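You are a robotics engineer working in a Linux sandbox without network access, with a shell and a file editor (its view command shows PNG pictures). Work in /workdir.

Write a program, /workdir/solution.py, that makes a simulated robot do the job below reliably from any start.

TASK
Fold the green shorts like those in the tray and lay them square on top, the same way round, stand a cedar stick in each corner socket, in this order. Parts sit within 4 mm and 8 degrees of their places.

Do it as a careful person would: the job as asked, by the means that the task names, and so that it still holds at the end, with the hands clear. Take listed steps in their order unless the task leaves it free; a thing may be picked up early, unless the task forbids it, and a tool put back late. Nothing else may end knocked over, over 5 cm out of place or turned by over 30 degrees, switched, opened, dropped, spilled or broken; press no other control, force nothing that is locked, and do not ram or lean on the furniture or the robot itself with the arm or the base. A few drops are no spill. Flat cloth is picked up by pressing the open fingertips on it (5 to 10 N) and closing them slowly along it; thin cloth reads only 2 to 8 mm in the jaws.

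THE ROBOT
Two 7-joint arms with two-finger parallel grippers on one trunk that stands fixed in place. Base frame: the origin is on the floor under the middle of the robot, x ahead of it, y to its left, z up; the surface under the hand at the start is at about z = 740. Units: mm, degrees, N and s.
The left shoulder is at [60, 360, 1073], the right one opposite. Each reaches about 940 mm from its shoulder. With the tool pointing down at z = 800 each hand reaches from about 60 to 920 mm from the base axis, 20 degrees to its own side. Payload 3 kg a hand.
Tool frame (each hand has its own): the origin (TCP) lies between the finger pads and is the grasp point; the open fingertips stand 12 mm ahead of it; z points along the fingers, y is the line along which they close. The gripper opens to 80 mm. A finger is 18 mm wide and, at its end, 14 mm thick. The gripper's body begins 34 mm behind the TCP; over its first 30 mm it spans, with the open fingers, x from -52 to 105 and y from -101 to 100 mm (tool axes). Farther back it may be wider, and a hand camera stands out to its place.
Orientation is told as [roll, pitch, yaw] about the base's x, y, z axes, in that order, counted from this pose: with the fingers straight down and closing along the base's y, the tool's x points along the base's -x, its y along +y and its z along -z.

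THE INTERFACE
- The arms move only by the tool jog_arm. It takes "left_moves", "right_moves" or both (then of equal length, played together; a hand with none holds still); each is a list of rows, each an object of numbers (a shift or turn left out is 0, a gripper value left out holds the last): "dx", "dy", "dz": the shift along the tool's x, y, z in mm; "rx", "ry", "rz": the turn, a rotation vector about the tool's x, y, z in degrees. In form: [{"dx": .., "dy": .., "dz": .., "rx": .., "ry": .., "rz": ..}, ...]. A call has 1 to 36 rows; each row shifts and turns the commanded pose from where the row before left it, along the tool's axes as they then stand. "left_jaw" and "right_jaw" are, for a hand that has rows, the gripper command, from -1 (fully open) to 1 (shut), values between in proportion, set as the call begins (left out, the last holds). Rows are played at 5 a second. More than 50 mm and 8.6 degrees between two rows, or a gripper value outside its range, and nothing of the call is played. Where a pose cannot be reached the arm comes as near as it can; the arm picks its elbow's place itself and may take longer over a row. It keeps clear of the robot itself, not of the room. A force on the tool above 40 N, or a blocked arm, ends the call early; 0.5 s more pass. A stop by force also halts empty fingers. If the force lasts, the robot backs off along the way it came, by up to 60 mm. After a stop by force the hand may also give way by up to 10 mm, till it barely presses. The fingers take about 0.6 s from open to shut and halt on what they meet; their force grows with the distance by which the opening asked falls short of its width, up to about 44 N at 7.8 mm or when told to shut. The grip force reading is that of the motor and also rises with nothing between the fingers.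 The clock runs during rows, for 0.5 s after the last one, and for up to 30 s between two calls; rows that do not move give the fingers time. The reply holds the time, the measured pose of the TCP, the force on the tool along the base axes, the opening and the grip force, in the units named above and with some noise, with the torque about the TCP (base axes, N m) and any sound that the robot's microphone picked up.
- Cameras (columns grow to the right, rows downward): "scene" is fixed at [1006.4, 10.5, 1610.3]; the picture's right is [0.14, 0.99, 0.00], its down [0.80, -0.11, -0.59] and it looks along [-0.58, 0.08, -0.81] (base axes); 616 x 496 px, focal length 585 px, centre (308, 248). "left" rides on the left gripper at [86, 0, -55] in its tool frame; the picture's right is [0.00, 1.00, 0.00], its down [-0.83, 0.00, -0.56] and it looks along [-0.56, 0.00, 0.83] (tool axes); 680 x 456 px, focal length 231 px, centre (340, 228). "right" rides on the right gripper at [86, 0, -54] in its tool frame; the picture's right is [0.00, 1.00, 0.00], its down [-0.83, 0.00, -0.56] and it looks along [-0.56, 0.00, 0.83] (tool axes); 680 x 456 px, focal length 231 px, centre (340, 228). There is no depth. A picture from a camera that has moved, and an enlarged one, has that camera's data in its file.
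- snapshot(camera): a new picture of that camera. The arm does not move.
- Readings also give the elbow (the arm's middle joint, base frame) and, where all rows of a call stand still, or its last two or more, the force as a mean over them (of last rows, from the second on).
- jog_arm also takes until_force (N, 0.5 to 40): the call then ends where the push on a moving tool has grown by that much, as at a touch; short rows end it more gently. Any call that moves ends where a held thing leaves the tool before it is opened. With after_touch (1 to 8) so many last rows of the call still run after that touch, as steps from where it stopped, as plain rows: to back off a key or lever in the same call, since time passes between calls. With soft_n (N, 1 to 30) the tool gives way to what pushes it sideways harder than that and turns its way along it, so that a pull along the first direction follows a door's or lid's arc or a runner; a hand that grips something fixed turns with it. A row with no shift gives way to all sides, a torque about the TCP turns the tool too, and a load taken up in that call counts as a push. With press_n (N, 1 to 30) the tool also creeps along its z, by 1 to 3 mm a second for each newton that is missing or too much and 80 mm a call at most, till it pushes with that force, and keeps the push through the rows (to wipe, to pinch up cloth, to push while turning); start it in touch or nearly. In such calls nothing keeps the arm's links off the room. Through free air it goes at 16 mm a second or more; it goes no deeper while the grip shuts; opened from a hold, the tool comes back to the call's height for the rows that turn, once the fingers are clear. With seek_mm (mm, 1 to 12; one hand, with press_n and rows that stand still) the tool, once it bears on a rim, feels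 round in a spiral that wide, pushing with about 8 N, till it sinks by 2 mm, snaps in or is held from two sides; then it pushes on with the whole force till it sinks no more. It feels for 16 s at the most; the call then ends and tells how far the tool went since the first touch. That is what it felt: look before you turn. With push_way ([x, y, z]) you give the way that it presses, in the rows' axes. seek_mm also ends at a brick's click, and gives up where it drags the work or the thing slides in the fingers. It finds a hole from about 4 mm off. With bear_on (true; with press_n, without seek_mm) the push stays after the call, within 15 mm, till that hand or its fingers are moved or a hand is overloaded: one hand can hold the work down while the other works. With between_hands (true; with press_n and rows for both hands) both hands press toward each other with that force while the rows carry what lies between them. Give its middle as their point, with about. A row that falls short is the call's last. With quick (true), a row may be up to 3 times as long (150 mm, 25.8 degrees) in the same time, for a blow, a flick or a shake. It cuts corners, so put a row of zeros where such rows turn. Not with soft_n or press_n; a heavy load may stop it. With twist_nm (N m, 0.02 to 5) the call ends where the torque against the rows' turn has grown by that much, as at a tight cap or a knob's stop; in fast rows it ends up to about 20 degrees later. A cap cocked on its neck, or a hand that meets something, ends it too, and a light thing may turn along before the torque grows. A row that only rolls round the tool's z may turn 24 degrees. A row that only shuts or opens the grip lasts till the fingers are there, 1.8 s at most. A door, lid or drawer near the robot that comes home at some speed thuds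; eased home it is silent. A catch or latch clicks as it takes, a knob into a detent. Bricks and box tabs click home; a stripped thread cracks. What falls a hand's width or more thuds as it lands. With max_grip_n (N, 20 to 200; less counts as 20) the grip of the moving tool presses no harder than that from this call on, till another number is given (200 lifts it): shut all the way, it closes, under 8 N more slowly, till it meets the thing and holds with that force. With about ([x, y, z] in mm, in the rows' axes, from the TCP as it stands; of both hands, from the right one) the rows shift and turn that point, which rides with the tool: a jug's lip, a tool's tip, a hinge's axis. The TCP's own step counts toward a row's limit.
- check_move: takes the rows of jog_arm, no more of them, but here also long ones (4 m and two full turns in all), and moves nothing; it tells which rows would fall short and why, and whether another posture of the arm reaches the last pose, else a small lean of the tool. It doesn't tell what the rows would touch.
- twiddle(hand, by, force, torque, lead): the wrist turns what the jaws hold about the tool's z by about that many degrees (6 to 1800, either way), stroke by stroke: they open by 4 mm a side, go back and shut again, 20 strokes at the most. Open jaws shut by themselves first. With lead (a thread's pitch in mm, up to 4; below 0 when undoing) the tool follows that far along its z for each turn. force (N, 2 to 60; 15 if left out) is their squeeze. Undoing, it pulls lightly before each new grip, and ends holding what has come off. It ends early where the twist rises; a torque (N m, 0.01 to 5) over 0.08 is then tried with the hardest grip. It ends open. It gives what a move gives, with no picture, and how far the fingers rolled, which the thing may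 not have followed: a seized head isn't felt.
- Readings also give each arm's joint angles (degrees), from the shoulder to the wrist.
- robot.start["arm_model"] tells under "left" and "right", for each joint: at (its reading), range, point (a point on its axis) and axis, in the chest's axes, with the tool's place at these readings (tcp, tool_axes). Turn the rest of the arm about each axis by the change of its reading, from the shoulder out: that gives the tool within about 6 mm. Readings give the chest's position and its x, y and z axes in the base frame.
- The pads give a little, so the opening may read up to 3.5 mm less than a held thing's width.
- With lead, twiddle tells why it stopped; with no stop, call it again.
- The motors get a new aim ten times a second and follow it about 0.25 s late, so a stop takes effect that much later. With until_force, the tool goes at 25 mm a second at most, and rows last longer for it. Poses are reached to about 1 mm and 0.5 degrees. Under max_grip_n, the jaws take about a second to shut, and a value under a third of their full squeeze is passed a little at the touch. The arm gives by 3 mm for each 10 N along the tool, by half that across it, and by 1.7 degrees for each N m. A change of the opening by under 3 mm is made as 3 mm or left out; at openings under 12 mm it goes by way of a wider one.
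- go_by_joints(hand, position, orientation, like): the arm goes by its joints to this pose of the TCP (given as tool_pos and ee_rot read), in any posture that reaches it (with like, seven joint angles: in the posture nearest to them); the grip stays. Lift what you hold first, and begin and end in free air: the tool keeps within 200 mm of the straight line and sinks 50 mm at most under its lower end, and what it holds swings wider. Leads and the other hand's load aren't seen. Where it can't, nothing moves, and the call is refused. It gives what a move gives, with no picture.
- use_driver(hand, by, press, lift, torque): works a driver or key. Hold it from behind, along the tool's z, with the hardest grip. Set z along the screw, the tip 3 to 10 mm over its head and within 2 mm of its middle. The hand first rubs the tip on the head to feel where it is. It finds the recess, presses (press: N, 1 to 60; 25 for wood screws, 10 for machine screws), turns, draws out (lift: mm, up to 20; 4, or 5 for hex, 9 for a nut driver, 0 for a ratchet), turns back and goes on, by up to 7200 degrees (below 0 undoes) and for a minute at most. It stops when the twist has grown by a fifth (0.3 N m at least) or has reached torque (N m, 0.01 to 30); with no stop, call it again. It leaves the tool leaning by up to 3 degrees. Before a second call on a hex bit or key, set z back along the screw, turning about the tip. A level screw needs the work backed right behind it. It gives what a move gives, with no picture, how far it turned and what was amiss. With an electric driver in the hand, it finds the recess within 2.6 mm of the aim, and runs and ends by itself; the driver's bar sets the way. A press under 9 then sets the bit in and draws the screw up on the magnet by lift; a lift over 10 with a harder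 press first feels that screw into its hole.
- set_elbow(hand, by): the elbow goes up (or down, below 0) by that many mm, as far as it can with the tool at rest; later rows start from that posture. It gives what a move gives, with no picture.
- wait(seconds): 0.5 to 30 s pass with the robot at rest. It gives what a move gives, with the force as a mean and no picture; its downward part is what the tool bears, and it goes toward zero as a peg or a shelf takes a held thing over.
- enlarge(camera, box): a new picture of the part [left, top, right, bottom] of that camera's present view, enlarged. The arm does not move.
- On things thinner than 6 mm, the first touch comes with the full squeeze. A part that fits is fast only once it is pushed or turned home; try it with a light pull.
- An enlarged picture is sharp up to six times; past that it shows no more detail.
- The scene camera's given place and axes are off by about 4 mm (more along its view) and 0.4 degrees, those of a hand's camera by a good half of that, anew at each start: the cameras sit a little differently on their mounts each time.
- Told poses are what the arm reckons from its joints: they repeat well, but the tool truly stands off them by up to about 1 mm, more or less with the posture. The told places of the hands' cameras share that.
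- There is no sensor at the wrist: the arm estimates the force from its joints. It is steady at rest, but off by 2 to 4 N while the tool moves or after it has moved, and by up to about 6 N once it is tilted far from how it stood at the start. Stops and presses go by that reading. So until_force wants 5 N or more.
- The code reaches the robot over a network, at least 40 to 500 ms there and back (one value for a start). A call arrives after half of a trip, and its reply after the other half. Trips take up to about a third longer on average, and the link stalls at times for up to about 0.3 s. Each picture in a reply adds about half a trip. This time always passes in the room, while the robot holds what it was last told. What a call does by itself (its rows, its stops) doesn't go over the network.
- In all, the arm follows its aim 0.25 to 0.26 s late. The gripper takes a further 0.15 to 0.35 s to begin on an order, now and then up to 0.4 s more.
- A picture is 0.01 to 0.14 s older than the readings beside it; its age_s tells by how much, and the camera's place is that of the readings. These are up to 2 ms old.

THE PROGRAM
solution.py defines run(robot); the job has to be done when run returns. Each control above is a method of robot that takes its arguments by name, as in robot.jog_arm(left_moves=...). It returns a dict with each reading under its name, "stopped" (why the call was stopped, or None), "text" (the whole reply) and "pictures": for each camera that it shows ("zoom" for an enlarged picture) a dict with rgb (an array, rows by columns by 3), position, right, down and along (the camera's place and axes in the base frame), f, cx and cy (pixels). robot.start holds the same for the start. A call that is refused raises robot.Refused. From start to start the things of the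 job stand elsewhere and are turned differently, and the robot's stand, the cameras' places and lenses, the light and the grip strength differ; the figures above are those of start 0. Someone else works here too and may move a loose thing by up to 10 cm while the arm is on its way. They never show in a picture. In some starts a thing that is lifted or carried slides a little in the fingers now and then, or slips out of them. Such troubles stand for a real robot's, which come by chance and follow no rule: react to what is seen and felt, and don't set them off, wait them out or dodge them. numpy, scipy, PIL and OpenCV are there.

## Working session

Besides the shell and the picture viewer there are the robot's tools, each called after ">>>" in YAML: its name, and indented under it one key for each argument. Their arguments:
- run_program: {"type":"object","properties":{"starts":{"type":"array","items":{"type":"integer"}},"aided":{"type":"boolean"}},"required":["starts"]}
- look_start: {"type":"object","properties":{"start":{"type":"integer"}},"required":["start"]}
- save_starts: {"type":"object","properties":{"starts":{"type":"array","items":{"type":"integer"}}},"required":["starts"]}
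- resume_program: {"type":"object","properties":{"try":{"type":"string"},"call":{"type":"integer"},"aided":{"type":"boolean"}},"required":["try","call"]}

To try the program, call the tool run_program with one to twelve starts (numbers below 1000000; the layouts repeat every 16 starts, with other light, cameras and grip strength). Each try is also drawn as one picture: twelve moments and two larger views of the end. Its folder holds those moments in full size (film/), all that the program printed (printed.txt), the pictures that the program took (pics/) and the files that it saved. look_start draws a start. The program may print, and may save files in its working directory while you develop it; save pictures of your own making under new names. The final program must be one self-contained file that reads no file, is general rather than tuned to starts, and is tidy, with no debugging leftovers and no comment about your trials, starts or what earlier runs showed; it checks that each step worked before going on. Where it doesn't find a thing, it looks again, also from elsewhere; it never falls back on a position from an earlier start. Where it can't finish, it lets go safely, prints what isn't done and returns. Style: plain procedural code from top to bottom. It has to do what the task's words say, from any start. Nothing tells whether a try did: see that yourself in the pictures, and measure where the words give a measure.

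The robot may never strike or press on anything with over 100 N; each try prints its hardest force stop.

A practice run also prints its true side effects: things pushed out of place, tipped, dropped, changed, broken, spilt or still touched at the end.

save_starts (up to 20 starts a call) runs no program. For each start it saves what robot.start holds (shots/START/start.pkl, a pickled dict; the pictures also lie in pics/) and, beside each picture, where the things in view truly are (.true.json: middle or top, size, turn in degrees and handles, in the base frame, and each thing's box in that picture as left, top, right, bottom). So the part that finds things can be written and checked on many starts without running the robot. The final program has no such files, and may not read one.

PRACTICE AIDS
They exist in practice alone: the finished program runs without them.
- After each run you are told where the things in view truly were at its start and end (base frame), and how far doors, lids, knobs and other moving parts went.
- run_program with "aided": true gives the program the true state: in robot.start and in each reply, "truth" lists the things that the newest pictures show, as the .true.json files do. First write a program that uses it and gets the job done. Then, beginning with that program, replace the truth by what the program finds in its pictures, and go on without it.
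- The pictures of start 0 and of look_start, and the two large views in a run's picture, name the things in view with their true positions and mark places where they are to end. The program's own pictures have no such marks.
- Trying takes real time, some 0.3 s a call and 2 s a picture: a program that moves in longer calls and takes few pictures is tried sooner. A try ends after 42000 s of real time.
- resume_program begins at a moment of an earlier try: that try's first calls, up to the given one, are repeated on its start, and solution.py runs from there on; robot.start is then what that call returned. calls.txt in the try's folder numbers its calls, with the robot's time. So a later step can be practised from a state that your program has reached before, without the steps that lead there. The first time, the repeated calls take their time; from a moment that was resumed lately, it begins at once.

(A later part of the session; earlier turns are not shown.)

```bash
cd /workdir && cat dev/core_sticks.py dev/hook.py
```

```text
# ---------------------------------------------------------------- the tray

def find_tray(guess):
    """Looks at the tray from above. Gives its place and the picture."""
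    for aside in ([0, 0], [-70, 60], [-40, -90]):
        look_from_above('right', guess[:2] + aside, 470)
        picture = close_up('right', [*guess[:2], RIM], 290)
        tray = tray_in(picture, guess)
        if tray is not None:
            log('tray', tray, [t['centre'] for t in true('storage tray')])  #dev
            return tray, picture
        pile = max(pile_in(picture, guess, 300), cloth_in(picture, guess, 300, PILE_TOP), key=len)
        if len(pile) > 5000:
            guess = np.array([*middle_of(pile), 0.0])
    raise RuntimeError('the tray is not to be seen')


def survey():
    """Finds the tray by the pile in it, and the table's near edge."""
    for lookout in LOOKOUTS:
        picture = view('right', lookout, 560, to_rest('left'))
        pile = pile_in(picture, lookout, 600)
        if len(pile) < 5000:
            continue
        tray = tray_in(picture, np.array([*middle_of(pile), 0.0]))
        edge = None if tray is None else table_edge(picture, tray)
        if edge is not None:
            log('edge', edge - tray[0])  #dev
            return find_tray(tray)[0], edge
    raise RuntimeError('the tray or the edge of the table is not to be seen')


def slide_tray(tray, goal, by_sticks):
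    """Slides the tray with both hands, by its near wall or by the sticks in its near sockets."""
    def holds(place):
        if by_sticks:
            return {hand: pose(in_tray(place, socket), SEATED_TOP - 9, place[2]) for hand, socket in zip(HANDS, SOCKETS[2:])}
        return {hand: pose(in_tray(place, [WALL / 2 - TRAY_HALF[0], 20 + 95 * SIDE[hand]]), RIM - 2, place[2] - 90 * SIDE[hand])
                for hand in HANDS}

    first, last = holds(tray), holds(goal)
    for hand in HANDS if by_sticks else ():
        first[hand][4:] = last[hand][4:] = reaching(hand, last[hand], 16, unit(0))[4:]
    width, thickness = (48, STICK[0]) if by_sticks else (36, WALL)
    above = {hand: [clear_of_things(hand), raised(first[hand], 80)] for hand in HANDS}
    if travel(above, left_jaw=jaw(width), right_jaw=jaw(width)) and move_both(first, step=30, ease=3):
        grip(dict.fromkeys(HANDS, 0))
        if all(abs(opening(hand) - thickness) < 4 for hand in HANDS):
            move_both(last, step=20, ease=3, rest=1)
        grip(dict.fromkeys(HANDS, width))
    move_both({hand: raised(pose_of(hand), 110) for hand in HANDS})
    travel(to_rest('left'))


def bring_tray(tray, goal, by_sticks=False):
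    """Gets the tray to the goal. Gives its place there."""
    for _ in range(4):
        tray = find_tray(tray)[0]
        if np.linalg.norm(tray[:2] - goal[:2]) < 8 and abs(tray[2] - goal[2]) < 2:
            return tray
        slide_tray(tray, goal, by_sticks)
        tray = np.array([*pose_of('right')[:2] + ([179, 154] if by_sticks else [197, 75]), goal[2]])
    raise RuntimeError('the tray does not slide to its place')


# ---------------------------------------------------------------- the sticks
# The right hand holds a stick STICK_HOLD above its foot, tilted as its reach asks.

def holds_stick():
    return np.abs(opening('right') - STICK).min() < 3.5


def look_at_stick(xy, others, yaw=None):
    """The stick near this place (or None), and where the other sticks are."""
    look_from_above('right', xy, 230, yaw)
    picture = close_up('right', [*xy, TABLE + 40], 120)
    stick = stick_at(picture, xy)
    if stick is None:
        return None, others
    log('stick', stick[0], heading(stick[1][:, 0]), stick[1][2, 2], [(t['centre'], t['yaw']) for t in true('cedar stick') if np.linalg.norm(t['centre'] - stick[0]) < 40])  #dev
    others = [other for other in others if np.linalg.norm(other - xy) > 80]
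    for other in sticks_in(picture):
        fit = stick_at(picture, other)
        others.append(other if fit is None else fit[0][:2])
    return stick, [other for other in others if np.linalg.norm(other - stick[0][:2]) > 22]


def stands_on_table(stick):
    return abs(stick[1][2, 2]) > 0.98 and stick[0][2] < TABLE + 45


def stick_grasps(stick, tilts):
    """Ways to take the stick: the pose, the width there, the tilts for taking and for setting down, the height of the hold, a cost."""
    middle, axes = stick
    lowest = [-np.inf, -np.inf, TABLE + 18]
    for across, width in zip(np.vstack([axes.T, -axes.T]), np.tile(STICK, 2)):
        yaw = wrap(heading(across) - 135) + 45
        up = max(axes[:, 2], -axes[:, 2], key=lambda end: end[2] + 0.3 * end[:2] @ unit(yaw))
        slope = heading([up[2], up[:2] @ unit(yaw)])
        upper_end = np.maximum(middle + (STICK_HOLD - STICK[2] / 2) * up, lowest)
        askew = 300 * abs(across[2])
        for tilt in tilts:
            if width < STICK[2] and abs(tilt - slope) < 56:
                yield tilted(upper_end, yaw, tilt), width, (tilt, np.clip(tilt - slope, -38, 38)), STICK_HOLD, askew + 0.5 * tilt
            if abs(up[2]) < 0.7:
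                yield tilted(np.maximum(middle, lowest), yaw, tilt - 14), width, (tilt - 14,) * 2, 18, askew + 0.5 * tilt + 20 + width


def off_tray(points, tray):
    return (np.abs(turned(points[..., :2] - tray[:2], -tray[2])) - TRAY_HALF).max(axis=-1)


def clash(p, width, others, tray):
    """By how much the open hand in this pose would come too near to other sticks and to the tray's walls."""
    fingers = [[0, side * (width / 2 + 16), 10] for side in (1, -1)]
    parts = p[:3] + np.vstack([fingers, HAND_EDGE]) @ tool_axes(p).T
    room = min([np.linalg.norm(part[:2] - other) for part in parts for other in others if part[2] < TABLE + STICK[2] + 5] + [36])
    outside = off_tray(parts, tray)
    on_wall = np.minimum(16 - np.r_[np.abs(outside[:2] + WALL / 2), outside[2:]], RIM + 6 - parts[:, 2])
    return 36 - room + max(on_wall.max(), 0)


def carrying_path(corners, yaws, tilts):
    """Poses from corner to corner. After the first leg the tool turns and tilts evenly from its first values to its last."""
    corners = np.array(corners)
    marks = np.r_[0.0, np.cumsum(np.linalg.norm(np.diff(corners[:, :2], axis=0), axis=1) + 1e-3)]
    stops = np.union1d(marks[1:], np.linspace(marks[1], marks[-1], 14))
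    return [tilted([np.interp(stop, marks, column) for column in corners.T], np.interp(stop, marks[[1, -1]], yaws),
                   np.interp(stop, marks[[1, -1]], tilts)) for stop in stops]


def carry_stick(stick, others, tray, route, tilts, yaws):
    """Takes the stick in the easiest way along the route (x, y, height over the table). Gives the path, or None if it is lost."""
    plans = []
    for grasp, width, tilting, hold, cost in stick_grasps(stick, tilts):
        corners = [grasp[:3]] + [[x, y, TABLE + hold + lift] for x, y, lift in [(*grasp[:2], route[0][2]), *route]]
        for yaw in np.add(yaws, 90 * (width == STICK[2])):
            path = carrying_path(corners, [grasp[3], yaw], tilting)
            risk = 6 * (clash(grasp, width, others, tray) + clash(raised(path[-1], -LOW_LIFT), width, others, tray))
            effort = max(strain('right', p) for p in [grasp, *path]) + 0.04 * (abs(yaw - grasp[3]) + abs(grasp[3] - pose_of('right')[3]))
            plans.append((cost + risk + effort, grasp, width, path))
    _, grasp, width, path = min(plans, key=lambda plan: plan[0])
    log('plan', _, width, grasp, path[-1])  #dev
    if travel({'right': [raised(grasp, 80)]}, right_jaw=jaw(width + 20)):
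        care = {'step': 30} if stands_on_table(stick) else {'step': 5, 'until_force': 12}
        if move({'right': [grasp]}, **care) or pose_of('right')[2] < grasp[2] + 10:
            grip({'right': 0}, max_grip_n=200)
            if holds_stick() and move({'right': path}, step=40, ease=3) and holds_stick():
                return path
    set_stick_down()
    return None


def set_stick_down():
    """Lowers a held stick till it touches, and takes the hand away."""
    if holds_stick():
        move({'right': [raised(pose_of('right'), TABLE + 14 - pose_of('right')[2])]}, step=2, ease=1, until_force=6)
    release_stick()


def release_stick():
    grip({'right': max(opening('right'), STICK[0]) + 18})
    move({'right': [raised(pose_of('right'), 75)]}, step=30)


def free_way(corners, others, tray):
    points = np.vstack([np.linspace(a, b, 40) for a, b in zip(corners, corners[1:])])
    return off_tray(points, tray).min() > 20 and all(np.linalg.norm(points - other, axis=1).min() > 40 for other in others)


def park_stick(xy, sticks, tray, edge, row):
    """Brings the stick to the farthest free place of the row, keeping it just over the table where the way is free."""
    stick, others = look_at_stick(xy, sticks)
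    if stick is None:
        return
    spot = max(row, key=lambda place: min([np.linalg.norm(place - other) for other in others] + [45]))
    ways = [[spot], [(edge + 60, stick[0][1]), (edge + 60, spot[1]), spot]]
    routes = [[(*corner, LOW_LIFT) for corner in way] for way in ways if stands_on_table(stick) and free_way([stick[0][:2], *way], others, tray)]
    routes.append([(*spot, 100), (*spot, LOW_LIFT)])
    if carry_stick(stick, others, tray, routes[0], (14, 26, 38), (-90, 90)):
        set_stick_down()


def in_row(xy, row):
    return np.linalg.norm(row - xy, axis=1).min() < 22


def clear_sticks_away(tray, edge, row):
    """Lines the sticks up beside the tray, out of the way of the tray and the cloth."""
    misses = 0
    for _ in range(14):
        sticks = sticks_in(view('right', LOOKOUTS[misses % len(LOOKOUTS)], 560))
        loose = [xy for xy in sticks if not in_row(xy, row)]
        if loose:
            park_stick(min(loose, key=lambda xy: xy[1] + 0.7 * xy[0]), sticks, tray, edge, row)
        elif len(sticks) == len(SOCKETS) or misses == len(LOOKOUTS) - 1:
            return
        else:
            misses += 1
    raise RuntimeError('the sticks cannot be cleared away')


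def aim_at_socket(tray, socket, hover):
    """The pose that has the held stick's foot on the socket's mouth, or None.

    The socket is seen from outside the tray and from inside; the two views agree only at the camera's true height."""
    mouth = np.array([*in_tray(tray, socket), RIM])
    sights = []
    for share in (1.3, 0.7):
        move({'right': [np.r_[in_tray(tray, socket * [1, share]), hover[2:]]]}, step=30, rest=1)
        foot = raised(pose_of('right'), -STICK_HOLD)[:3]
        picture = close_up('right', (foot + mouth) / 2, 62)
        fits = [fit_rims(picture, [(0, SOCKET_HALF)], np.array([*mouth[:2], tray[2]]), 10, 0)]
        if not sights:
            fits.append(fit_foot(picture, foot, hover[3]))
            hand = foot[:2]
        log('fits', *[f[0][:2] for f in fits], *[f[1] for f in fits])  #dev
        if min(score for _, score in fits) < 0.5:
            return None
        sights += [(place[:2], (place[:2] - picture['position'][:2]) / (picture['position'][2] - RIM)) for place, _ in fits]
    places, slants = np.array(sights).transpose(1, 0, 2)
    higher = (places[0, 1] - places[2, 1]) / (slants[2, 1] - slants[0, 1])
    outer, foot, inner = places + higher * slants
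    log('aim', higher, (outer + inner) / 2, foot - hand)  #dev
    return np.r_[(outer + inner) / 2 + hand - foot, RIM + STICK_HOLD, hover[3:]]


def feel_into_socket(aim):
    """Lowers the stick at the aim and, where it meets the rim, at places round it. True once it is in."""
    for offset in PROBES:
        spot = aim + [*offset, 0, 0, 0, 0]
        move({'right': [np.r_[pose_of('right')[:2], aim[2] + 8, aim[3:]], raised(spot, 7)]}, step=15, rest=1)
        move({'right': [raised(spot, -27)]}, step=3.5, ease=1, until_force=7)
        log('probe', offset, pose_of('right')[2] - aim[2])  #dev
        if not holds_stick() or pose_of('right')[2] < aim[2] - 12:
            return True
    move({'right': [raised(spot, 9)]})
    return False


def socket_stick(stick, others, tray, socket, filled):
    """Takes a stick from the row, low along the tray's end to the socket, and stands it in there, or else back in the row."""
    corner, beside = in_tray(tray, [socket[0], -200]), in_tray(tray, socket * [1, 1.3])
    hover = RIM - TABLE + 10
    lift = hover + 35 * any(np.linalg.norm(corner - place) < 80 for place in filled)
    route = [(tray[0] + 125 * np.sign(socket[0]), stick[0][1], lift), (*corner, lift), (*beside, lift), (*beside, hover)]
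    path = carry_stick(stick, others, tray, route, (14,), (180 + tray[2],))
    if path is None:
        return
    for _ in range(2):
        aim = aim_at_socket(tray, socket, path[-1])
        if not holds_stick() or aim is not None and feel_into_socket(aim):
            release_stick()
            return
    move({'right': path[::-1]}, step=40, ease=3)
    set_stick_down()


def fill_sockets(tray, edge, row):
    """Stands a stick in each socket. Gives the tray's place, and the sockets that stay empty."""
    for attempts_left in range(14, -1, -1):
        tray, picture = find_tray(tray)
        empty = [socket for socket in SOCKETS if not seated(picture, tray, socket)]
        if not empty or not attempts_left:
            break
        filled = [in_tray(tray, socket) for socket in SOCKETS if seated(picture, tray, socket)]
        for lookout in [None, *LOOKOUTS]:
            sticks = sticks_in(picture if lookout is None else view('right', lookout, 560))
            free = [xy for xy in sticks if all(np.linalg.norm(xy - place) > 35 for place in filled)]
            if free:
                break
        else:
            break
        xy = max(free, key=lambda xy: 1000 * in_row(xy, row) + np.sign(empty[0][0]) * xy[0])
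        stick, others = look_at_stick(xy, sticks, 90) if in_row(xy, row) else (None, None)
        if stick is not None and stands_on_table(stick):
            socket_stick(stick, others, tray, empty[0], filled)
        else:
            park_stick(xy, sticks, tray, edge, row)
    return tray, empty

# ======== dev hook ========
import pickle, sys
class Spy:
    def __init__(s, robot):
        s.r = robot; s.start = robot.start; s.Refused = robot.Refused; s.n = 0; s.log = open('log.txt', 'w'); s.truth = robot.start.get('truth'); s.t = 0; s.tag = ''
    def note(s, *a):
        s.log.write('# ' + ' '.join(str(np.round(x, 1).tolist()) if isinstance(x, (np.ndarray, float, np.floating)) else str(x) for x in a) + '\n'); s.log.flush()
    def __getattr__(s, name):
        def call(**kw):
            try: r = getattr(s.r, name)(**kw)
            except s.Refused as e:
                s.note('REFUSED', name, str(e)[:200]); raise
            s.n += 1
            f = sys._getframe(1); names = []
            while f and f.f_code.co_name != 'run': names.append(f.f_code.co_name); f = f.f_back
            skip = ('jog', 'move', 'move_both', 'grip', 'travel', 'view', 'close_up', 'look_from_above', 'find_shorts', 'carry_cloth', '<listcomp>', 'call')
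            names = [n for n in names if n not in skip] + ['run', 'run']
            s.tag = names[0] if names[0] != 'pinch' else 'pinch_' + names[1]
            s.t = r.get('clock', s.t)
            opts = {k: (round(v, 2) if isinstance(v, float) else v) for k, v in kw.items() if not k.endswith('_moves') and not isinstance(v, list)}
            line = f'{s.n} t={s.t} {name} <{s.tag}> {opts}'
            for h in HANDS:
                if h + '_moves' in kw or kw.get('hand') == h:
                    if h + '_tool_pos' in r:
                        line += f" | {h[0].upper()}[{len(kw.get(h + '_moves', []))}] {r[h + '_tool_pos']} {r[h + '_ee_rot']} F{r[h + '_contact_force']} w{r[h + '_grip_width']} q{[int(q) for q in r[h + '_joint angles']]}"
            if r.get('stopped'): line += ' STOP ' + r['stopped'][:80]
            for l in r['text'].split('\n'):
                if 'short' in l or 'sound' in l or 'heard' in l or 'left the' in l or 'slid' in l: line += ' !! ' + l[:150]
            if r.get('pictures'):
                s.truth = r.get('truth')
                for c, p in r['pictures'].items():
                    q = dict(p); q['rgb'] = cv2.imencode('.png', p['rgb'])[1]; q['truth'] = s.truth; q['tag'] = s.tag; q['hands'] = {h: pose_of(h) for h in HANDS}
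                    pickle.dump(q, open(f'p{s.n:03d}.pkl', 'wb'))
                line += ' tag=' + s.tag
                for t in s.truth or []:
                    if 'own_corners' in t: line += f" TRUE H{[[int(v) for v in c] for c in t['own_corners'][:2]]} W{[[int(v) for v in c] for c in t['own_corners'][2:]]} N{[int(v) for v in t['neck']]} top{t['top_z']} open{t['lies_open']}"
            s.log.write(line + '\n'); s.log.flush()
            return r
        return call
def begin(robot):
    spy = Spy(robot)
    state['robot'] = spy
    global LANE
    LANE = LANES.get(robot.start['left_tool_pos'][0], 0)
    return spy
PICS = False
def true(name):
    return [t for t in state['robot'].truth or [] if t['name'] == name]
def log(*a):
    state['robot'].note(*a)
def tag(t):
    state['robot'].tag = t
def G():
    return true('green shorts')[0]
AGAIN = 0; LIMIT = 900
```

```bash
cd /workdir; cat tmp/f10.py; ls; ls runs 2>/dev/null | tail -30
```

```text
import sys,os; sys.path.insert(0,'/workdir/dev'); os.makedirs('/workdir/tmp/fk',exist_ok=True); os.chdir('/workdir/tmp/fk')
from fake import Fake
import cv2, numpy as np
src=open('/workdir/solution.py').read()
def poly(pts):
    m=np.zeros((1000,1000),np.uint8); cv2.fillPoly(m,[(np.array(pts)/2+[0,400]).astype(np.int32)],1); j,i=np.nonzero(m); return np.c_[i*2.,j*2.-800]
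def caller(n=2):
    f=sys._getframe(n); out=[]
    while f: out.append(f.f_code.co_name); f=f.f_back
    return out
for k in map(int,sys.argv[1:]):
    ns={}; exec(src,ns); r=Fake(k); print('start',k); u=ns['unit']
    T=lambda n:[t for t in r.start['truth'] if t['name']==n]
    g=T('green shorts')[0]; tray=np.array([*T('storage tray')[0]['centre'][:2],0.]); edge=tray[0]-320
    sticks=[np.array([*t['centre'][:2],t['yaw']],float) for t in T('cedar stick')]
    W={'held':None,'last':''}
    oj=r.jog_arm
    def jog(**kw):
        c=[n for n in caller() if n in('survey','park_stick','slide_tray','find_tray','pick_up_shorts','take_first_corner','take_second_corner','lay_by_corners','spread_shorts','open_legs','take_side_seams','lay_doubled','fold_across','fold_along','take_left_half','pat_corner','inspect_fold','put_cloth_down','socket_stick','fill_sockets','run')][0]
        if c!=W['last']: print(' .'+c[:9],end=''); W['last']=c
        p0=ns['pose_of']('right'); out=oj(**kw); p1=np.array(out['right_tool_pos'])
        if kw.get('right_jaw')==1 and W['held'] is None:
            near=[s for s in sticks if np.linalg.norm(s[:2]-p1[:2])<15]
            if c=='slide_tray':
                W['held']='tray'; r.r['left_grip_width']=r.r['right_grip_width']=28 if near else 6
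            elif near and c in('park_stick','socket_stick'):
                W['held']=near[0]; r.r['right_grip_width']=28
        elif kw.get('right_jaw',1)<1: W['held']=None
        if W['held'] is not None:
            if kw.get('right_jaw')==1 and not isinstance(W['held'],str): r.r['right_grip_width']=28
            if isinstance(W['held'],str):
                d=p1[:2]-p0[:2]
                for s in sticks:
                    if (np.abs(s[:2]-tray[:2])<[200,175]).all(): s[:2]+=d
                tray[:2]+=d
            else:
                W['held'][:2]=p1[:2]; W['held'][2]+=out['right_ee_rot'][2]-p0[3]
        return dict(r.r)
    r.jog_arm=jog
    ns['pile_in']=lambda pic,c,rad:poly([tray[:2]+q for q in([133,150],[133,-150],[-133,-150],[-133,150])])
    ns['tray_in']=lambda pic,guess:tray.copy()
    ns['table_edge']=lambda pic,t:edge
    ns['sticks_in']=lambda pic:[s[:2].copy() for s in sticks]
    def stick_at(pic,xy):
        s=min(sticks,key=lambda s:np.linalg.norm(s[:2]-xy)); return np.array([*s[:2],771.]),ns['Rotation'].from_euler('z',s[2],degrees=True).as_matrix()
    ns['stick_at']=stick_at
    ns['seated']=lambda pic,t,so:any(np.linalg.norm(s[:2]-tray[:2]-so)<8 for s in sticks)
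    ns['fit_rims']=lambda pic,h,guess,a,b:(guess,1)
    ns['fit_foot']=lambda pic,foot,yaw:(foot,1)
    ns['patch_at']=lambda *a:1
    ns['fit_stick']=lambda pic,patch,st,h,l:(st,0)
    def cloth_in(pic,c,*a,**k):
        cs=caller(); c=np.array(c,float)
        if 'pick_up_shorts' in cs: c=np.array(g['centre'][:2]); return poly([c+[190,0],c+[0,100],c-[100,0],c-[0,100]])
        if 'take_first_corner' in cs: return poly([c-u(70)*150,c+u(20)*150,c+u(120)*150])
        if 'take_second_corner' in cs: return poly([c-u(70)*60,c+u(20)*150,c+u(120)*150])
        if 'spread_shorts' in cs: return poly([c+[-90,185],c+[-100,-185],c+[250,-280],c+[250,280]])
        if 'open_legs' in cs: return poly([c+[-235,185],c+[-235,-185],c+[220,-310],c+[220,310]])
        if 'fold_across' in cs: cnt[0]+=1; return poly([c+q for q in ([-135,262],[50,310],[55,210],[140-50*(cnt[0]==1),178],[135,-185],[50,-213],[45,-303],[-135,-267])])
        if 'inspect_fold' in cs: return ns['pile_in'](0,0,0)
        return poly([c+[100,0],c+[0,100],c-[100,0],c-[0,100]])
    ns['cloth_in']=cloth_in; ns['G']=lambda:g; cnt=[0]
    def band(*a):
        cnt[0]+=1; return cnt[0]>1
    ns['band_between']=band
    ns['true']=lambda n:T(n)
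    ns['AGAIN']=0; ns['LIMIT']=0; ns['inspect_fold']=lambda o:ns['look_from_above']('right',ns['middle_of'](o),460)
    if not os.environ.get('EXP'): ns['state']['exp']=1
    ns['run'](r); print(r.r['clock'])
dev
dev_015
dev_016
pics
runs
shots
solution.py
start0
tmp
015_start6
015_start7
015_start8
015_start9
016_start0
016_start10
016_start11
016_start12
016_start15
016_start2
016_start3
016_start4
016_start6
016_start7
016_start8
016_start9
017_start12
018_start12
019_start1
019_start10
019_start12
019_start13
019_start14
019_start24
019_start25
019_start27
019_start3
019_start5
019_start6
019_start9
```

```bash
cd /workdir && cp -r dev dev_019 && cat tmp/hem.py; cat tmp/near.py; cat dev/story.py; cat dev/fake.py; cat dev/sheet.py
```

```text
import sys,glob,re; sys.path.insert(0,'/workdir/dev')
from sheet import *
exec('\n'.join(open('/workdir/dev/'+f).read() for f in ('core_motion.py','core_see.py','core_things.py','core_cloth.py')))
I=lambda a:np.round(a).astype(int).tolist()
for d in sorted(glob.glob('runs/'+sys.argv[1]+'_*')):
    out=None
    for p in pics(d,'*'):
        g=[t for t in p['truth'] or [] if 'own_corners' in t]
        if p['tag']=='find_tray':
            o=pile_in(p,np.array([630,-235.]),260)
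            if len(o)>15000: out=o; c=middle_of(o)
        if p['tag']=='fold_across':
            R=cloth_in(p,c+[0,160],z=PILE_TOP+7)-c; L=cloth_in(p,c+[0,160],z=TABLE+12)-c; C=np.array(g[0]['own_corners'])[:,:2]-c
            print(d[5:8],p['name'][:6],'S',I(p['hands']['right'][:2]-c),'tipS',I(tip_of(R,unit(-140))[0]),I(tip_of(L,unit(140))[0]),'hem',I(tip_of(R,unit(-60))[0]),I(R[:,1].min()),I(L[:,1].max()),'H',I(C[:2][np.argsort(C[:2,1])]),'N',I(g[0]['neck'][:2]-c))
        if p['tag']=='inspect_fold':
            P=cloth_in(p,c,260,PILE_TOP+12)-c; C=np.array(g[0]['own_corners'])-[*c,778]
            print('      ->',I(P.min(0)),I(P.max(0)),'blue',I(np.ptp(out,axis=0)/2),'H',I(C[:2][np.argsort(C[:2,2])]),'N',I(g[0]['neck'][:2]-c),'top',g[0]['top_z'])
import sys,glob; sys.path.insert(0,'/workdir/dev')
from sheet import *
exec('\n'.join(open('/workdir/dev/'+f).read() for f in ('core_motion.py','core_see.py','core_cloth.py')))
rows=[]
for d in sorted(glob.glob('runs/01[69]_*')):
    for p in pics(d,'spread_shorts'):
        g=[t for t in p['truth'] if 'own_corners' in t][0]; C=np.array(g['own_corners'])[:,:2]
        pts=cloth_in(p,np.array([600,245.]))
        L=p['hands']['left'][:2]; Rr=np.array([L[0],2*CLOTH_LINE-L[1]])
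        def w(q): e=np.linalg.norm(C-q,axis=1); return 'HHWW'[e.argmin()]+f'{e.min():.0f}'
        tip,inw=tip_of(pts,unit(180)); c=waist_corners(pts)
        wa=np.linalg.norm(c['left'][0]-c['right'][0]); ok=area_of(pts)>126000 and 300<wa<400
        if not ok: print(d[5:8],p['name'][:6],'hold',w(L),w(Rr),'area',int(area_of(pts)/1000),'wa',int(wa),'| near',w(tip),int(L[0]-tip[0]),int(tip[1]-CLOTH_LINE),'| L',w(c['left'][0]),int(L[0]-c['left'][0][0]),int(c['left'][0][1]-CLOTH_LINE),'R',w(c['right'][0]),int(L[0]-c['right'][0][0]),int(c['right'][0][1]-CLOTH_LINE),'cy',int(pts[:,1].mean()-CLOTH_LINE))
        else: rows.append([L[0]-c['left'][0][0],c['left'][0][1]-CLOTH_LINE,L[0]-c['right'][0][0],c['right'][0][1]-CLOTH_LINE,pts[:,1].mean()-CLOTH_LINE])
rows=np.array(rows); print(len(rows),rows.min(0).round(),rows.mean(0).round(),rows.max(0).round())
# usage: story.py rundirs : one line per fold cycle
import sys,re,numpy as np
for d in sys.argv[1:]:
    out=d.split('start')[-1]+': '; C=None
    for l in open(d+'/log.txt'):
        m=re.search(r'TRUE H(\[\[.*?\]\]) W(\[\[.*?\]\])',l)
        if m: C=np.array(eval(m[1])+eval(m[2]))
        m=re.search(r'<pinch_(\w+)> .*max_grip',l)
        if m:
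            s={'take_first_corner':'1','take_second_corner':'2','open_legs':'W','take_side_seams':'S','fold_across':'s','fold_along':'f','pick_up_shorts':'0'}.get(m[1],m[1])+'('
            for p,w in re.findall(r'[LR]\[\d+\] (\[.*?\]).*? w([\d.]+)',l):
                if s[0] in '12W': e=np.linalg.norm(C[:,:2]-eval(p)[:2],axis=1); s+='HHWW'[e.argmin()]+f'{e.min():.0f}:'
                s+=w+' '
            out+=s[:-1]+') '
        for k,n in (('span','sp'),('waist','wa'),('area','ar'),('doubled','db'),('neat','NEAT'),('tip','tip'),('flat','fl')):
            if l.startswith('# '+k+' '): out+=n+','.join(str(int(float(x)/1000 if float(x)>9999 else float(x))) for x in re.findall(r'-?\d[\d.]*',l.replace('float64',''))[:1 if k=='span' else 9])+' '
        if l.startswith('# AGAIN'): out+='X '+' '.join(l.split()[-3:])+'\n    '
    print(out.rstrip())
# kinematic stand-in: checks rows, reach and joint limits offline (no physics)
import sys,pickle,json,numpy as np,os
sys.path.insert(0,'/workdir/dev'); import kin
from scipy.spatial.transform import Rotation as Rot
class Refused(Exception): pass
class Fake:
    Refused=Refused
    def __init__(s,k):
        s.start=pickle.load(open(f'/workdir/shots/{k}/start.pkl','rb')); th={}
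        for c in ('scene','left','right'):
            for t in json.load(open(f'/workdir/shots/{k}/pics/000_{c}.true.json'))['things']: th[(t['name'],tuple(t['centre']))]=t
        s.start['truth']=list(th.values()); s.r=dict(s.start); s.r['pictures']={}
        s.q={h:np.array(s.start[h+'_joint angles']) for h in ('left','right')}
    def jog_arm(s,**kw):
        n=0; Q={h:[] for h in ('left','right')}
        for h in ('left','right'):
            if h+'_moves' not in kw: continue
            p=np.array(s.r[h+'_tool_pos'],float); R=Rot.from_euler('xyz',s.r[h+'_ee_rot'],degrees=True).as_matrix()@np.diag([-1.,1,-1]); worst=(0,0); n=len(kw[h+'_moves']); assert 1<=n<=36
            for row in kw[h+'_moves']:
                d=np.array([row.get(k,0) for k in('dx','dy','dz')]); w=np.array([row.get(k,0) for k in('rx','ry','rz')],float)
                assert np.linalg.norm(d)<=50 and (np.linalg.norm(w)<=8.6 or (abs(w[2])<=24 and not w[:2].any() and not d.any())),row
                p=p+R@d; R=R@Rot.from_rotvec(w,degrees=True).as_matrix()
                s.q[h],e,a=kin.ik(h,p,R,s.q[h],iters=40); worst=max(worst,(round(e),round(a))); Q[h].append(s.q[h])
            if worst[0]>2 or worst[1]>1: print('   SHORT',h,worst,p.round(),s.q[h].round())
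            s.r[h+'_tool_pos']=p.round(1).tolist(); s.r[h+'_ee_rot']=Rot.from_matrix(R@np.diag([-1.,1,-1])).as_euler('xyz',degrees=True).round(2).tolist(); s.r[h+'_joint angles']=s.q[h].tolist()
            if h+'_jaw' in kw: s.r[h+'_grip_width']=max(3,(1-kw[h+'_jaw'])*40)
        g=min((gap(*[Q[h][i] if Q[h] else s.q[h] for h in Q]),i) for i in range(n))
        if g[0]<25: print('   CLOSE',g,n,s.r['left_tool_pos'],s.r['right_tool_pos'])
        s.r['clock']=round(s.r['clock']+n*.2+.8,1); return dict(s.r)
    def go_by_joints(s,hand,position,orientation,like):
        print('   BYJOINTS',hand,np.round(position),s.q[hand].round())
        s.q[hand],e,a=kin.ik(hand,np.array(position),Rot.from_euler('xyz',orientation,degrees=True).as_matrix()@np.diag([-1.,1,-1]),like)
        s.r[hand+'_tool_pos']=position; s.r[hand+'_ee_rot']=orientation; s.r[hand+'_joint angles']=s.q[hand].tolist(); return dict(s.r)
    def snapshot(s,camera):
        s.r['clock']=round(s.r['clock']+.4,1); return dict(s.r,pictures={camera:s.start['pictures'][camera]})
    def enlarge(s,camera,box):
        s.r['clock']=round(s.r['clock']+.4,1); return dict(s.r,pictures={'zoom':dict(s.start['pictures'][camera],position=np.array(s.r[camera+'_tool_pos'])+[80,0,60])})

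def balls(h,q):
    x,R,P,A=kin.fk(h,q,True); out=[]
    for a,b,r in ((P[1],P[3],65),(P[3],P[5],58),(P[5],P[6],52),(x-R[:,2]*250,x-R[:,2]*110,48),(x-R[:,2]*66-R[:,1]*72,x-R[:,2]*66+R[:,1]*72,33),(x-R[:,2]*70,x-R[:,2]*70+R[:,0]*85,25),(x,x-R[:,2]*40,18)):
        out+=[[*(a+(b-a)*t),r] for t in np.linspace(0,1,9)]
    return np.array(out)
def gap(ql,qr):
    a,b=balls('left',ql),balls('right',qr); return round((np.linalg.norm(a[:,None,:3]-b[None,:,:3],axis=2)-a[:,None,3]-b[None,:,3]).min())
# usage: sheet.py out cols width tag[,tag] rundirs...   (tags may carry :index)
import sys,glob,pickle,cv2,numpy as np
def load(f):
    q=pickle.load(open(f,'rb')); q['rgb']=cv2.imdecode(q['rgb'],1); return q
def pics(d,tag):
    out=[]
    for f in sorted(glob.glob(d+'/p[0-9]*.pkl')):
        q=pickle.load(open(f,'rb'))
        if q['tag']==tag or tag=='*':
            q['rgb']=cv2.imdecode(q['rgb'],1); q['name']=d.split('start')[-1].strip('/')+' '+f[-7:-4]+' '+q['tag']; out.append(q)
    return out
def sheet(out,cols,w,items,gamma=0.8):
    ims=[]; h=int(w*items[0][0].shape[0]/items[0][0].shape[1])
    for im,name in items:
        s=min(w/im.shape[1],h/im.shape[0]); im=cv2.resize(im,None,fx=s,fy=s,interpolation=cv2.INTER_AREA if s<1 else cv2.INTER_CUBIC)
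        c=np.zeros((h,w,3),np.uint8); im=im[:h,:w]; c[:im.shape[0],:im.shape[1]]=(255*(im[...,::-1]/255.)**gamma).astype(np.uint8)
        cv2.putText(c,name,(3,13),0,0.45,(0,0,0),3); cv2.putText(c,name,(3,13),0,0.45,(0,255,255),1); ims.append(c)
    while len(ims)%cols: ims.append(np.zeros_like(ims[0]))
    cv2.imwrite(out,np.vstack([np.hstack(ims[i:i+cols]) for i in range(0,len(ims),cols)]))
if __name__=='__main__':
    items=[]
    for d in sys.argv[5:]:
        for t in sys.argv[4].split(','):
            ps=pics(d,t.split(':')[0])
            if ':' in t:
                i=int(t.split(':')[1]); ps=[ps[i]] if -len(ps)<=i<len(ps) else [dict(rgb=np.zeros((456,680,3),np.uint8),name='-')]
            items+=[(p['rgb'],p['name']) for p in ps]
    sheet(sys.argv[1],int(sys.argv[2]),int(sys.argv[3]),items)
```

```bash
cd /workdir && python dev/story.py runs/019_start* 2>&1 | cut -c1-260
```

```text
1: 0(8.1) 1(H17:4.6) 2(H36:3.5) sp603 wa358,180 W(W30:5.1 W21:5.1) ar203 S(3.2 2.5) sp526 sp531 db6,258,248,254,186,194 take_left_half(7.6) take_left_half(2.5) NEAT6,12,8,8,14,5
10: 1(H30:4.2) 2(H37:7.4) 2(H21:8.4) 2(H38:8.0) sp604 wa357,163 W(W29:5.2 W28:5.2) ar209 S(5.4 4.2) sp531 X from a hand
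    1(W13:4.0) 2(H43:5.0) sp604 wa367,169 W(W30:6.0 W24:7.6) ar196 S(4.0 5.0) sp531 db2,240,230,242,184,198 take_left_half(2.8) take_left_half(5.2) NEAT19,20,-11,8,22,82
12: 0(7.2) 1(H15:7.5) X corner is bunched
    1(W16:7.2) X not fall open
    1(H31:4.8) X not fall open
    1(H17:4.8) 2(H17:8.4) sp604 wa357,190 W(W23:9.0 W30:3.3) sp329 sp332 ar188 X not lie flat
    0(3.9) 1(H23:8.1) X corner is bunched
    1(H32:5.1) 2(H20:3.3) sp606 wa360,176 W(W27:5.4 W28:4.8) ar190 S(4.5 2.7) sp532 db8,252,239,252,190,184 take_left_half(3.9) X to the cloth
    0(5.7) 1(W23:5.1) X not fall open
13: 0(8.6) 1(H20:3.7) 2(H31:11.4) 2(H24:10.8) sp604 wa445,81 2(H33:3.7) sp604 wa340,173 W(W18:6.6 W28:4.0) sp311 ar197 S(2.4 2.4) sp525 db8,268,254,264,188,192 take_left_half(2.6) take_left_half(7.7) NEAT1,18,11,10,18,0
14: 0(9.7) 1(H22:5.9) 2(H58:7.0) sp601 wa330,173 W(W28:5.1 W6:7.3) sp301 ar200 S(4.8 4.8) sp533 sp536 db2,256,242,248,190,194 take_left_half(3.3) take_left_half(5.3) NEAT5,-2,1,18,26,39
24: 0(7.7) 1(H17:6.7) X corner is bunched
    1(H17:3.6) 2(W26:4.8) sp604 wa194,115 2(H17:4.1) sp603 wa360,172 W(W21:7.7 W28:7.0) W(W21:6.2) ar195 S(2.6 4.3) sp531 sp533 db10,254,252,256,190,188 take_left_half(2.9) take_left_half(4.3) NEAT10,22,2,4,24,0 X on the pile
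    0(8.2) 1(H28:3.4) 2(H27:3.6) sp605 wa355,179 W(W31:6.7 W26:3.6) ar195 S(2.9 3.1) sp514 sp527 sp533 db12,264,251,258,188,188 take_left_half(2.9) take_left_half(3.6) NEAT8,15,6,7,17,0
25: 0(9.9) 1(H20:4.6) 2(H23:7.7) 2(H33:8.7) 2(W35:4.3) sp605 wa241,137 2(H31:8.7) X not fall open
    1(W48:6.0) 2(H31:5.3) sp595 sp604 wa220,145 X not fall open
    0(3.8) X hand was stopped
    1(W25:8.8) X corner is bunched
    1(H12:5.3) 2(H19:6.6) sp602 wa356,160 W(W25:5.5 W29:5.7) sp328 ar211 S(4.3 2.9) sp535 db8,250,248,254,184,190 take_left_half(6.4) take_left_half(4.1) NEAT6,26,-6,2,28,53 X on the pile
    0(3.6) 1(H183:0.0) 1(H178:2.7) X not fall open
27: 0(8.2) 1(H28:3.6) 2(H43:4.8) sp605 wa363,176 W(W24:6.8 W26:6.1) ar212 S(3.8 2.7) sp526 sp532 db6,256,249,254,192,198 take_left_half(2.9) take_left_half(3.6) NEAT4,13,2,9,13,13
3: 0(7.2) 1(H25:3.2) 2(W27:4.6) sp587 wa18,149 X not fall open
    1(H21:10.1) X corner is bunched
    1(H30:3.8) 2(H2:7.5) sp604 wa93,128 2(W24:4.9) sp605 wa209,137 2(H25:3.2) sp604 wa365,191 W(W11:4.1 W25:5.5) ar196 S(4.6 4.1) X from a hand
    1(H70:7.0) 2(H20:4.1) sp605 wa351,163 W(W8:6.4 W23:5.8) sp322 ar164 X not lie flat
    0(4.1) 1(W20:14.5) 2(H23:5.8) sp604 wa174,139 2(H20:4.6) sp603 wa185,142 X not fall open
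5: 0(8.3) 1(H26:4.0) 2(H11:7.9) 2(H26:8.6) 2(H16:6.5) sp604 wa365,159 W(W27:4.7 W29:4.3) ar206 S(3.2 5.4) X from a hand
    1(H21:4.3) 2(H56:10.1) 2(H27:10.4) 2(H21:6.1) sp606 wa372,177 W(W26:4.3 W23:7.6) ar208 S(7.2 8.6) sp535 db6,256,252,256,182,188 take_left_half(16.6) take_left_half(4.3) NEAT8,10,10,14,22,0
6: 0(6.8) 1(H23:21.8) 2(H46:7.1) 2(H23:7.8) 2(H23:8.5) X not fall open
    1(H51:6.5) 2(H37:7.5) 2(H34:7.8) X not fall open
    1(H24:5.4) 2(H55:8.5) 2(W47:6.8) sp604 wa697,97 2(H13:4.4) sp604 wa372,193 W(W26:4.8 W22:6.8) ar185 X not lie flat
    0(4.4) 1(H26:9.5) X corner is bunched
    1(H26:3.7) 2(H38:4.4) sp605 wa360,180 W(W26:5.4 W24:8.2) ar198 S(4.8 2.7) sp536 db12,254,250,256,180,194 take_left_half(2.4) take_left_half(2.4) NEAT30,24,-4,8,30,2 X on the pile
9: 0(7.2) 1(H20:2.6) 2(H48:4.1) sp606 wa272,159 2(H28:5.2) sp604 wa263,148 2(H27:3.8) sp604 wa262,149 X not fall open
    0(6.1) 1(H34:4.1) 2(H27:6.4) sp604 wa417,82 2(H27:5.2) sp605 wa344,140 W(W34:6.7 W31:3.5) sp316 ar193 S(7.5 4.3) sp491 X are not caught
    1(H113:7.0) X corner is bunched
    1(H28:3.8) 2(H33:3.8) sp604 wa363,175 W(W22:4.3 W32:6.7) ar204 S(3.8 3.5) sp524 db8,248,244,250,176,188 take_left_half(3.5) take_left_half(4.9) NEAT3,16,-1,14,22,0
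```

```bash
cd /workdir && python tmp/near.py 2>&1 | cut -c1-200; python dev/sheet.py tmp/a.png 5 340 spread_shorts runs/019_start{3,9,25,24,13,6}
```

```text
016 10 130 hold H13 W21 area 94 wa 446 | near W8 214 -54 | L H175 153 200 R W119 137 -246 cy 11
016 10 217 hold H9 H49 area 87 wa 446 | near W116 271 -218 | L H164 138 196 R W116 272 -228 cy -47
016 10 234 hold H10 W41 area 134 wa 188 | near H6 345 -251 | L W29 285 -79 R H11 344 -258 cy -75
016 10 251 hold H10 W20 area 108 wa 202 | near W8 298 -33 | L W36 281 1 R W186 216 -190 cy -32
016 6 247  hold H33 W51 area 150 wa 241 | near H2 320 -227 | L W129 261 1 R H4 319 -233 cy -24
016 8 176  hold H19 W60 area 116 wa 159 | near H9 302 -217 | L W84 257 -68 R H13 301 -221 cy -53
019 13 110 hold H2 H45 area 81 wa 445 | near W54 245 -226 | L H149 128 198 R W51 246 -231 cy -50
019 24 147 hold H9 W35 area 115 wa 194 | near H7 293 -177 | L H181 239 -11 R H17 287 -200 cy -40
019 25 123 hold H20 W43 area 137 wa 242 | near H10 361 -192 | L W126 269 28 R H9 361 -196 cy -38
019 25 187 hold W51 H45 area 145 wa 219 | near H5 396 215 | L H10 397 222 R H212 315 18 cy 78
019 3 111  hold H16 W69 area 149 wa 18 | near H5 357 -121 | L H12 350 -107 R H7 356 -124 cy -24
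019 3 179  hold H24 H9 area 128 wa 92 | near W6 271 -19 | L W9 271 -15 R W83 234 -100 cy -32
019 3 196  hold H24 W55 area 137 wa 208 | near H2 338 -210 | L W90 277 -18 R H10 335 -218 cy -59
019 3 339  hold W13 H52 area 139 wa 174 | near H6 333 229 | L H9 331 243 R W71 284 75 cy 72
019 3 362  hold W11 H50 area 142 wa 184 | near H2 334 216 | L H10 331 228 R W67 277 51 cy 62
019 6 227  hold H7 W59 area 97 wa 697 | near H67 170 -182 | L H123 -61 376 R H36 160 -284 cy -48
019 9 106  hold H21 H38 area 159 wa 273 | near W137 384 4 | L W44 375 164 R W56 377 -109 cy 24
019 9 123  hold H21 H39 area 148 wa 264 | near W148 373 4 | L W58 360 141 R W50 367 -123 cy 5
019 9 140  hold H21 H36 area 149 wa 261 | near W123 377 64 | L W53 366 142 R W58 367 -119 cy 3
019 9 185  hold H30 H47 area 82 wa 416 | near W9 173 -74 | L H215 157 165 R W89 167 -251 cy -12
36 [ 269.   48.  166. -274.  -15.] [ 349.  169.  323. -180.   12.] [ 386.  232.  394. -102.   44.]
```

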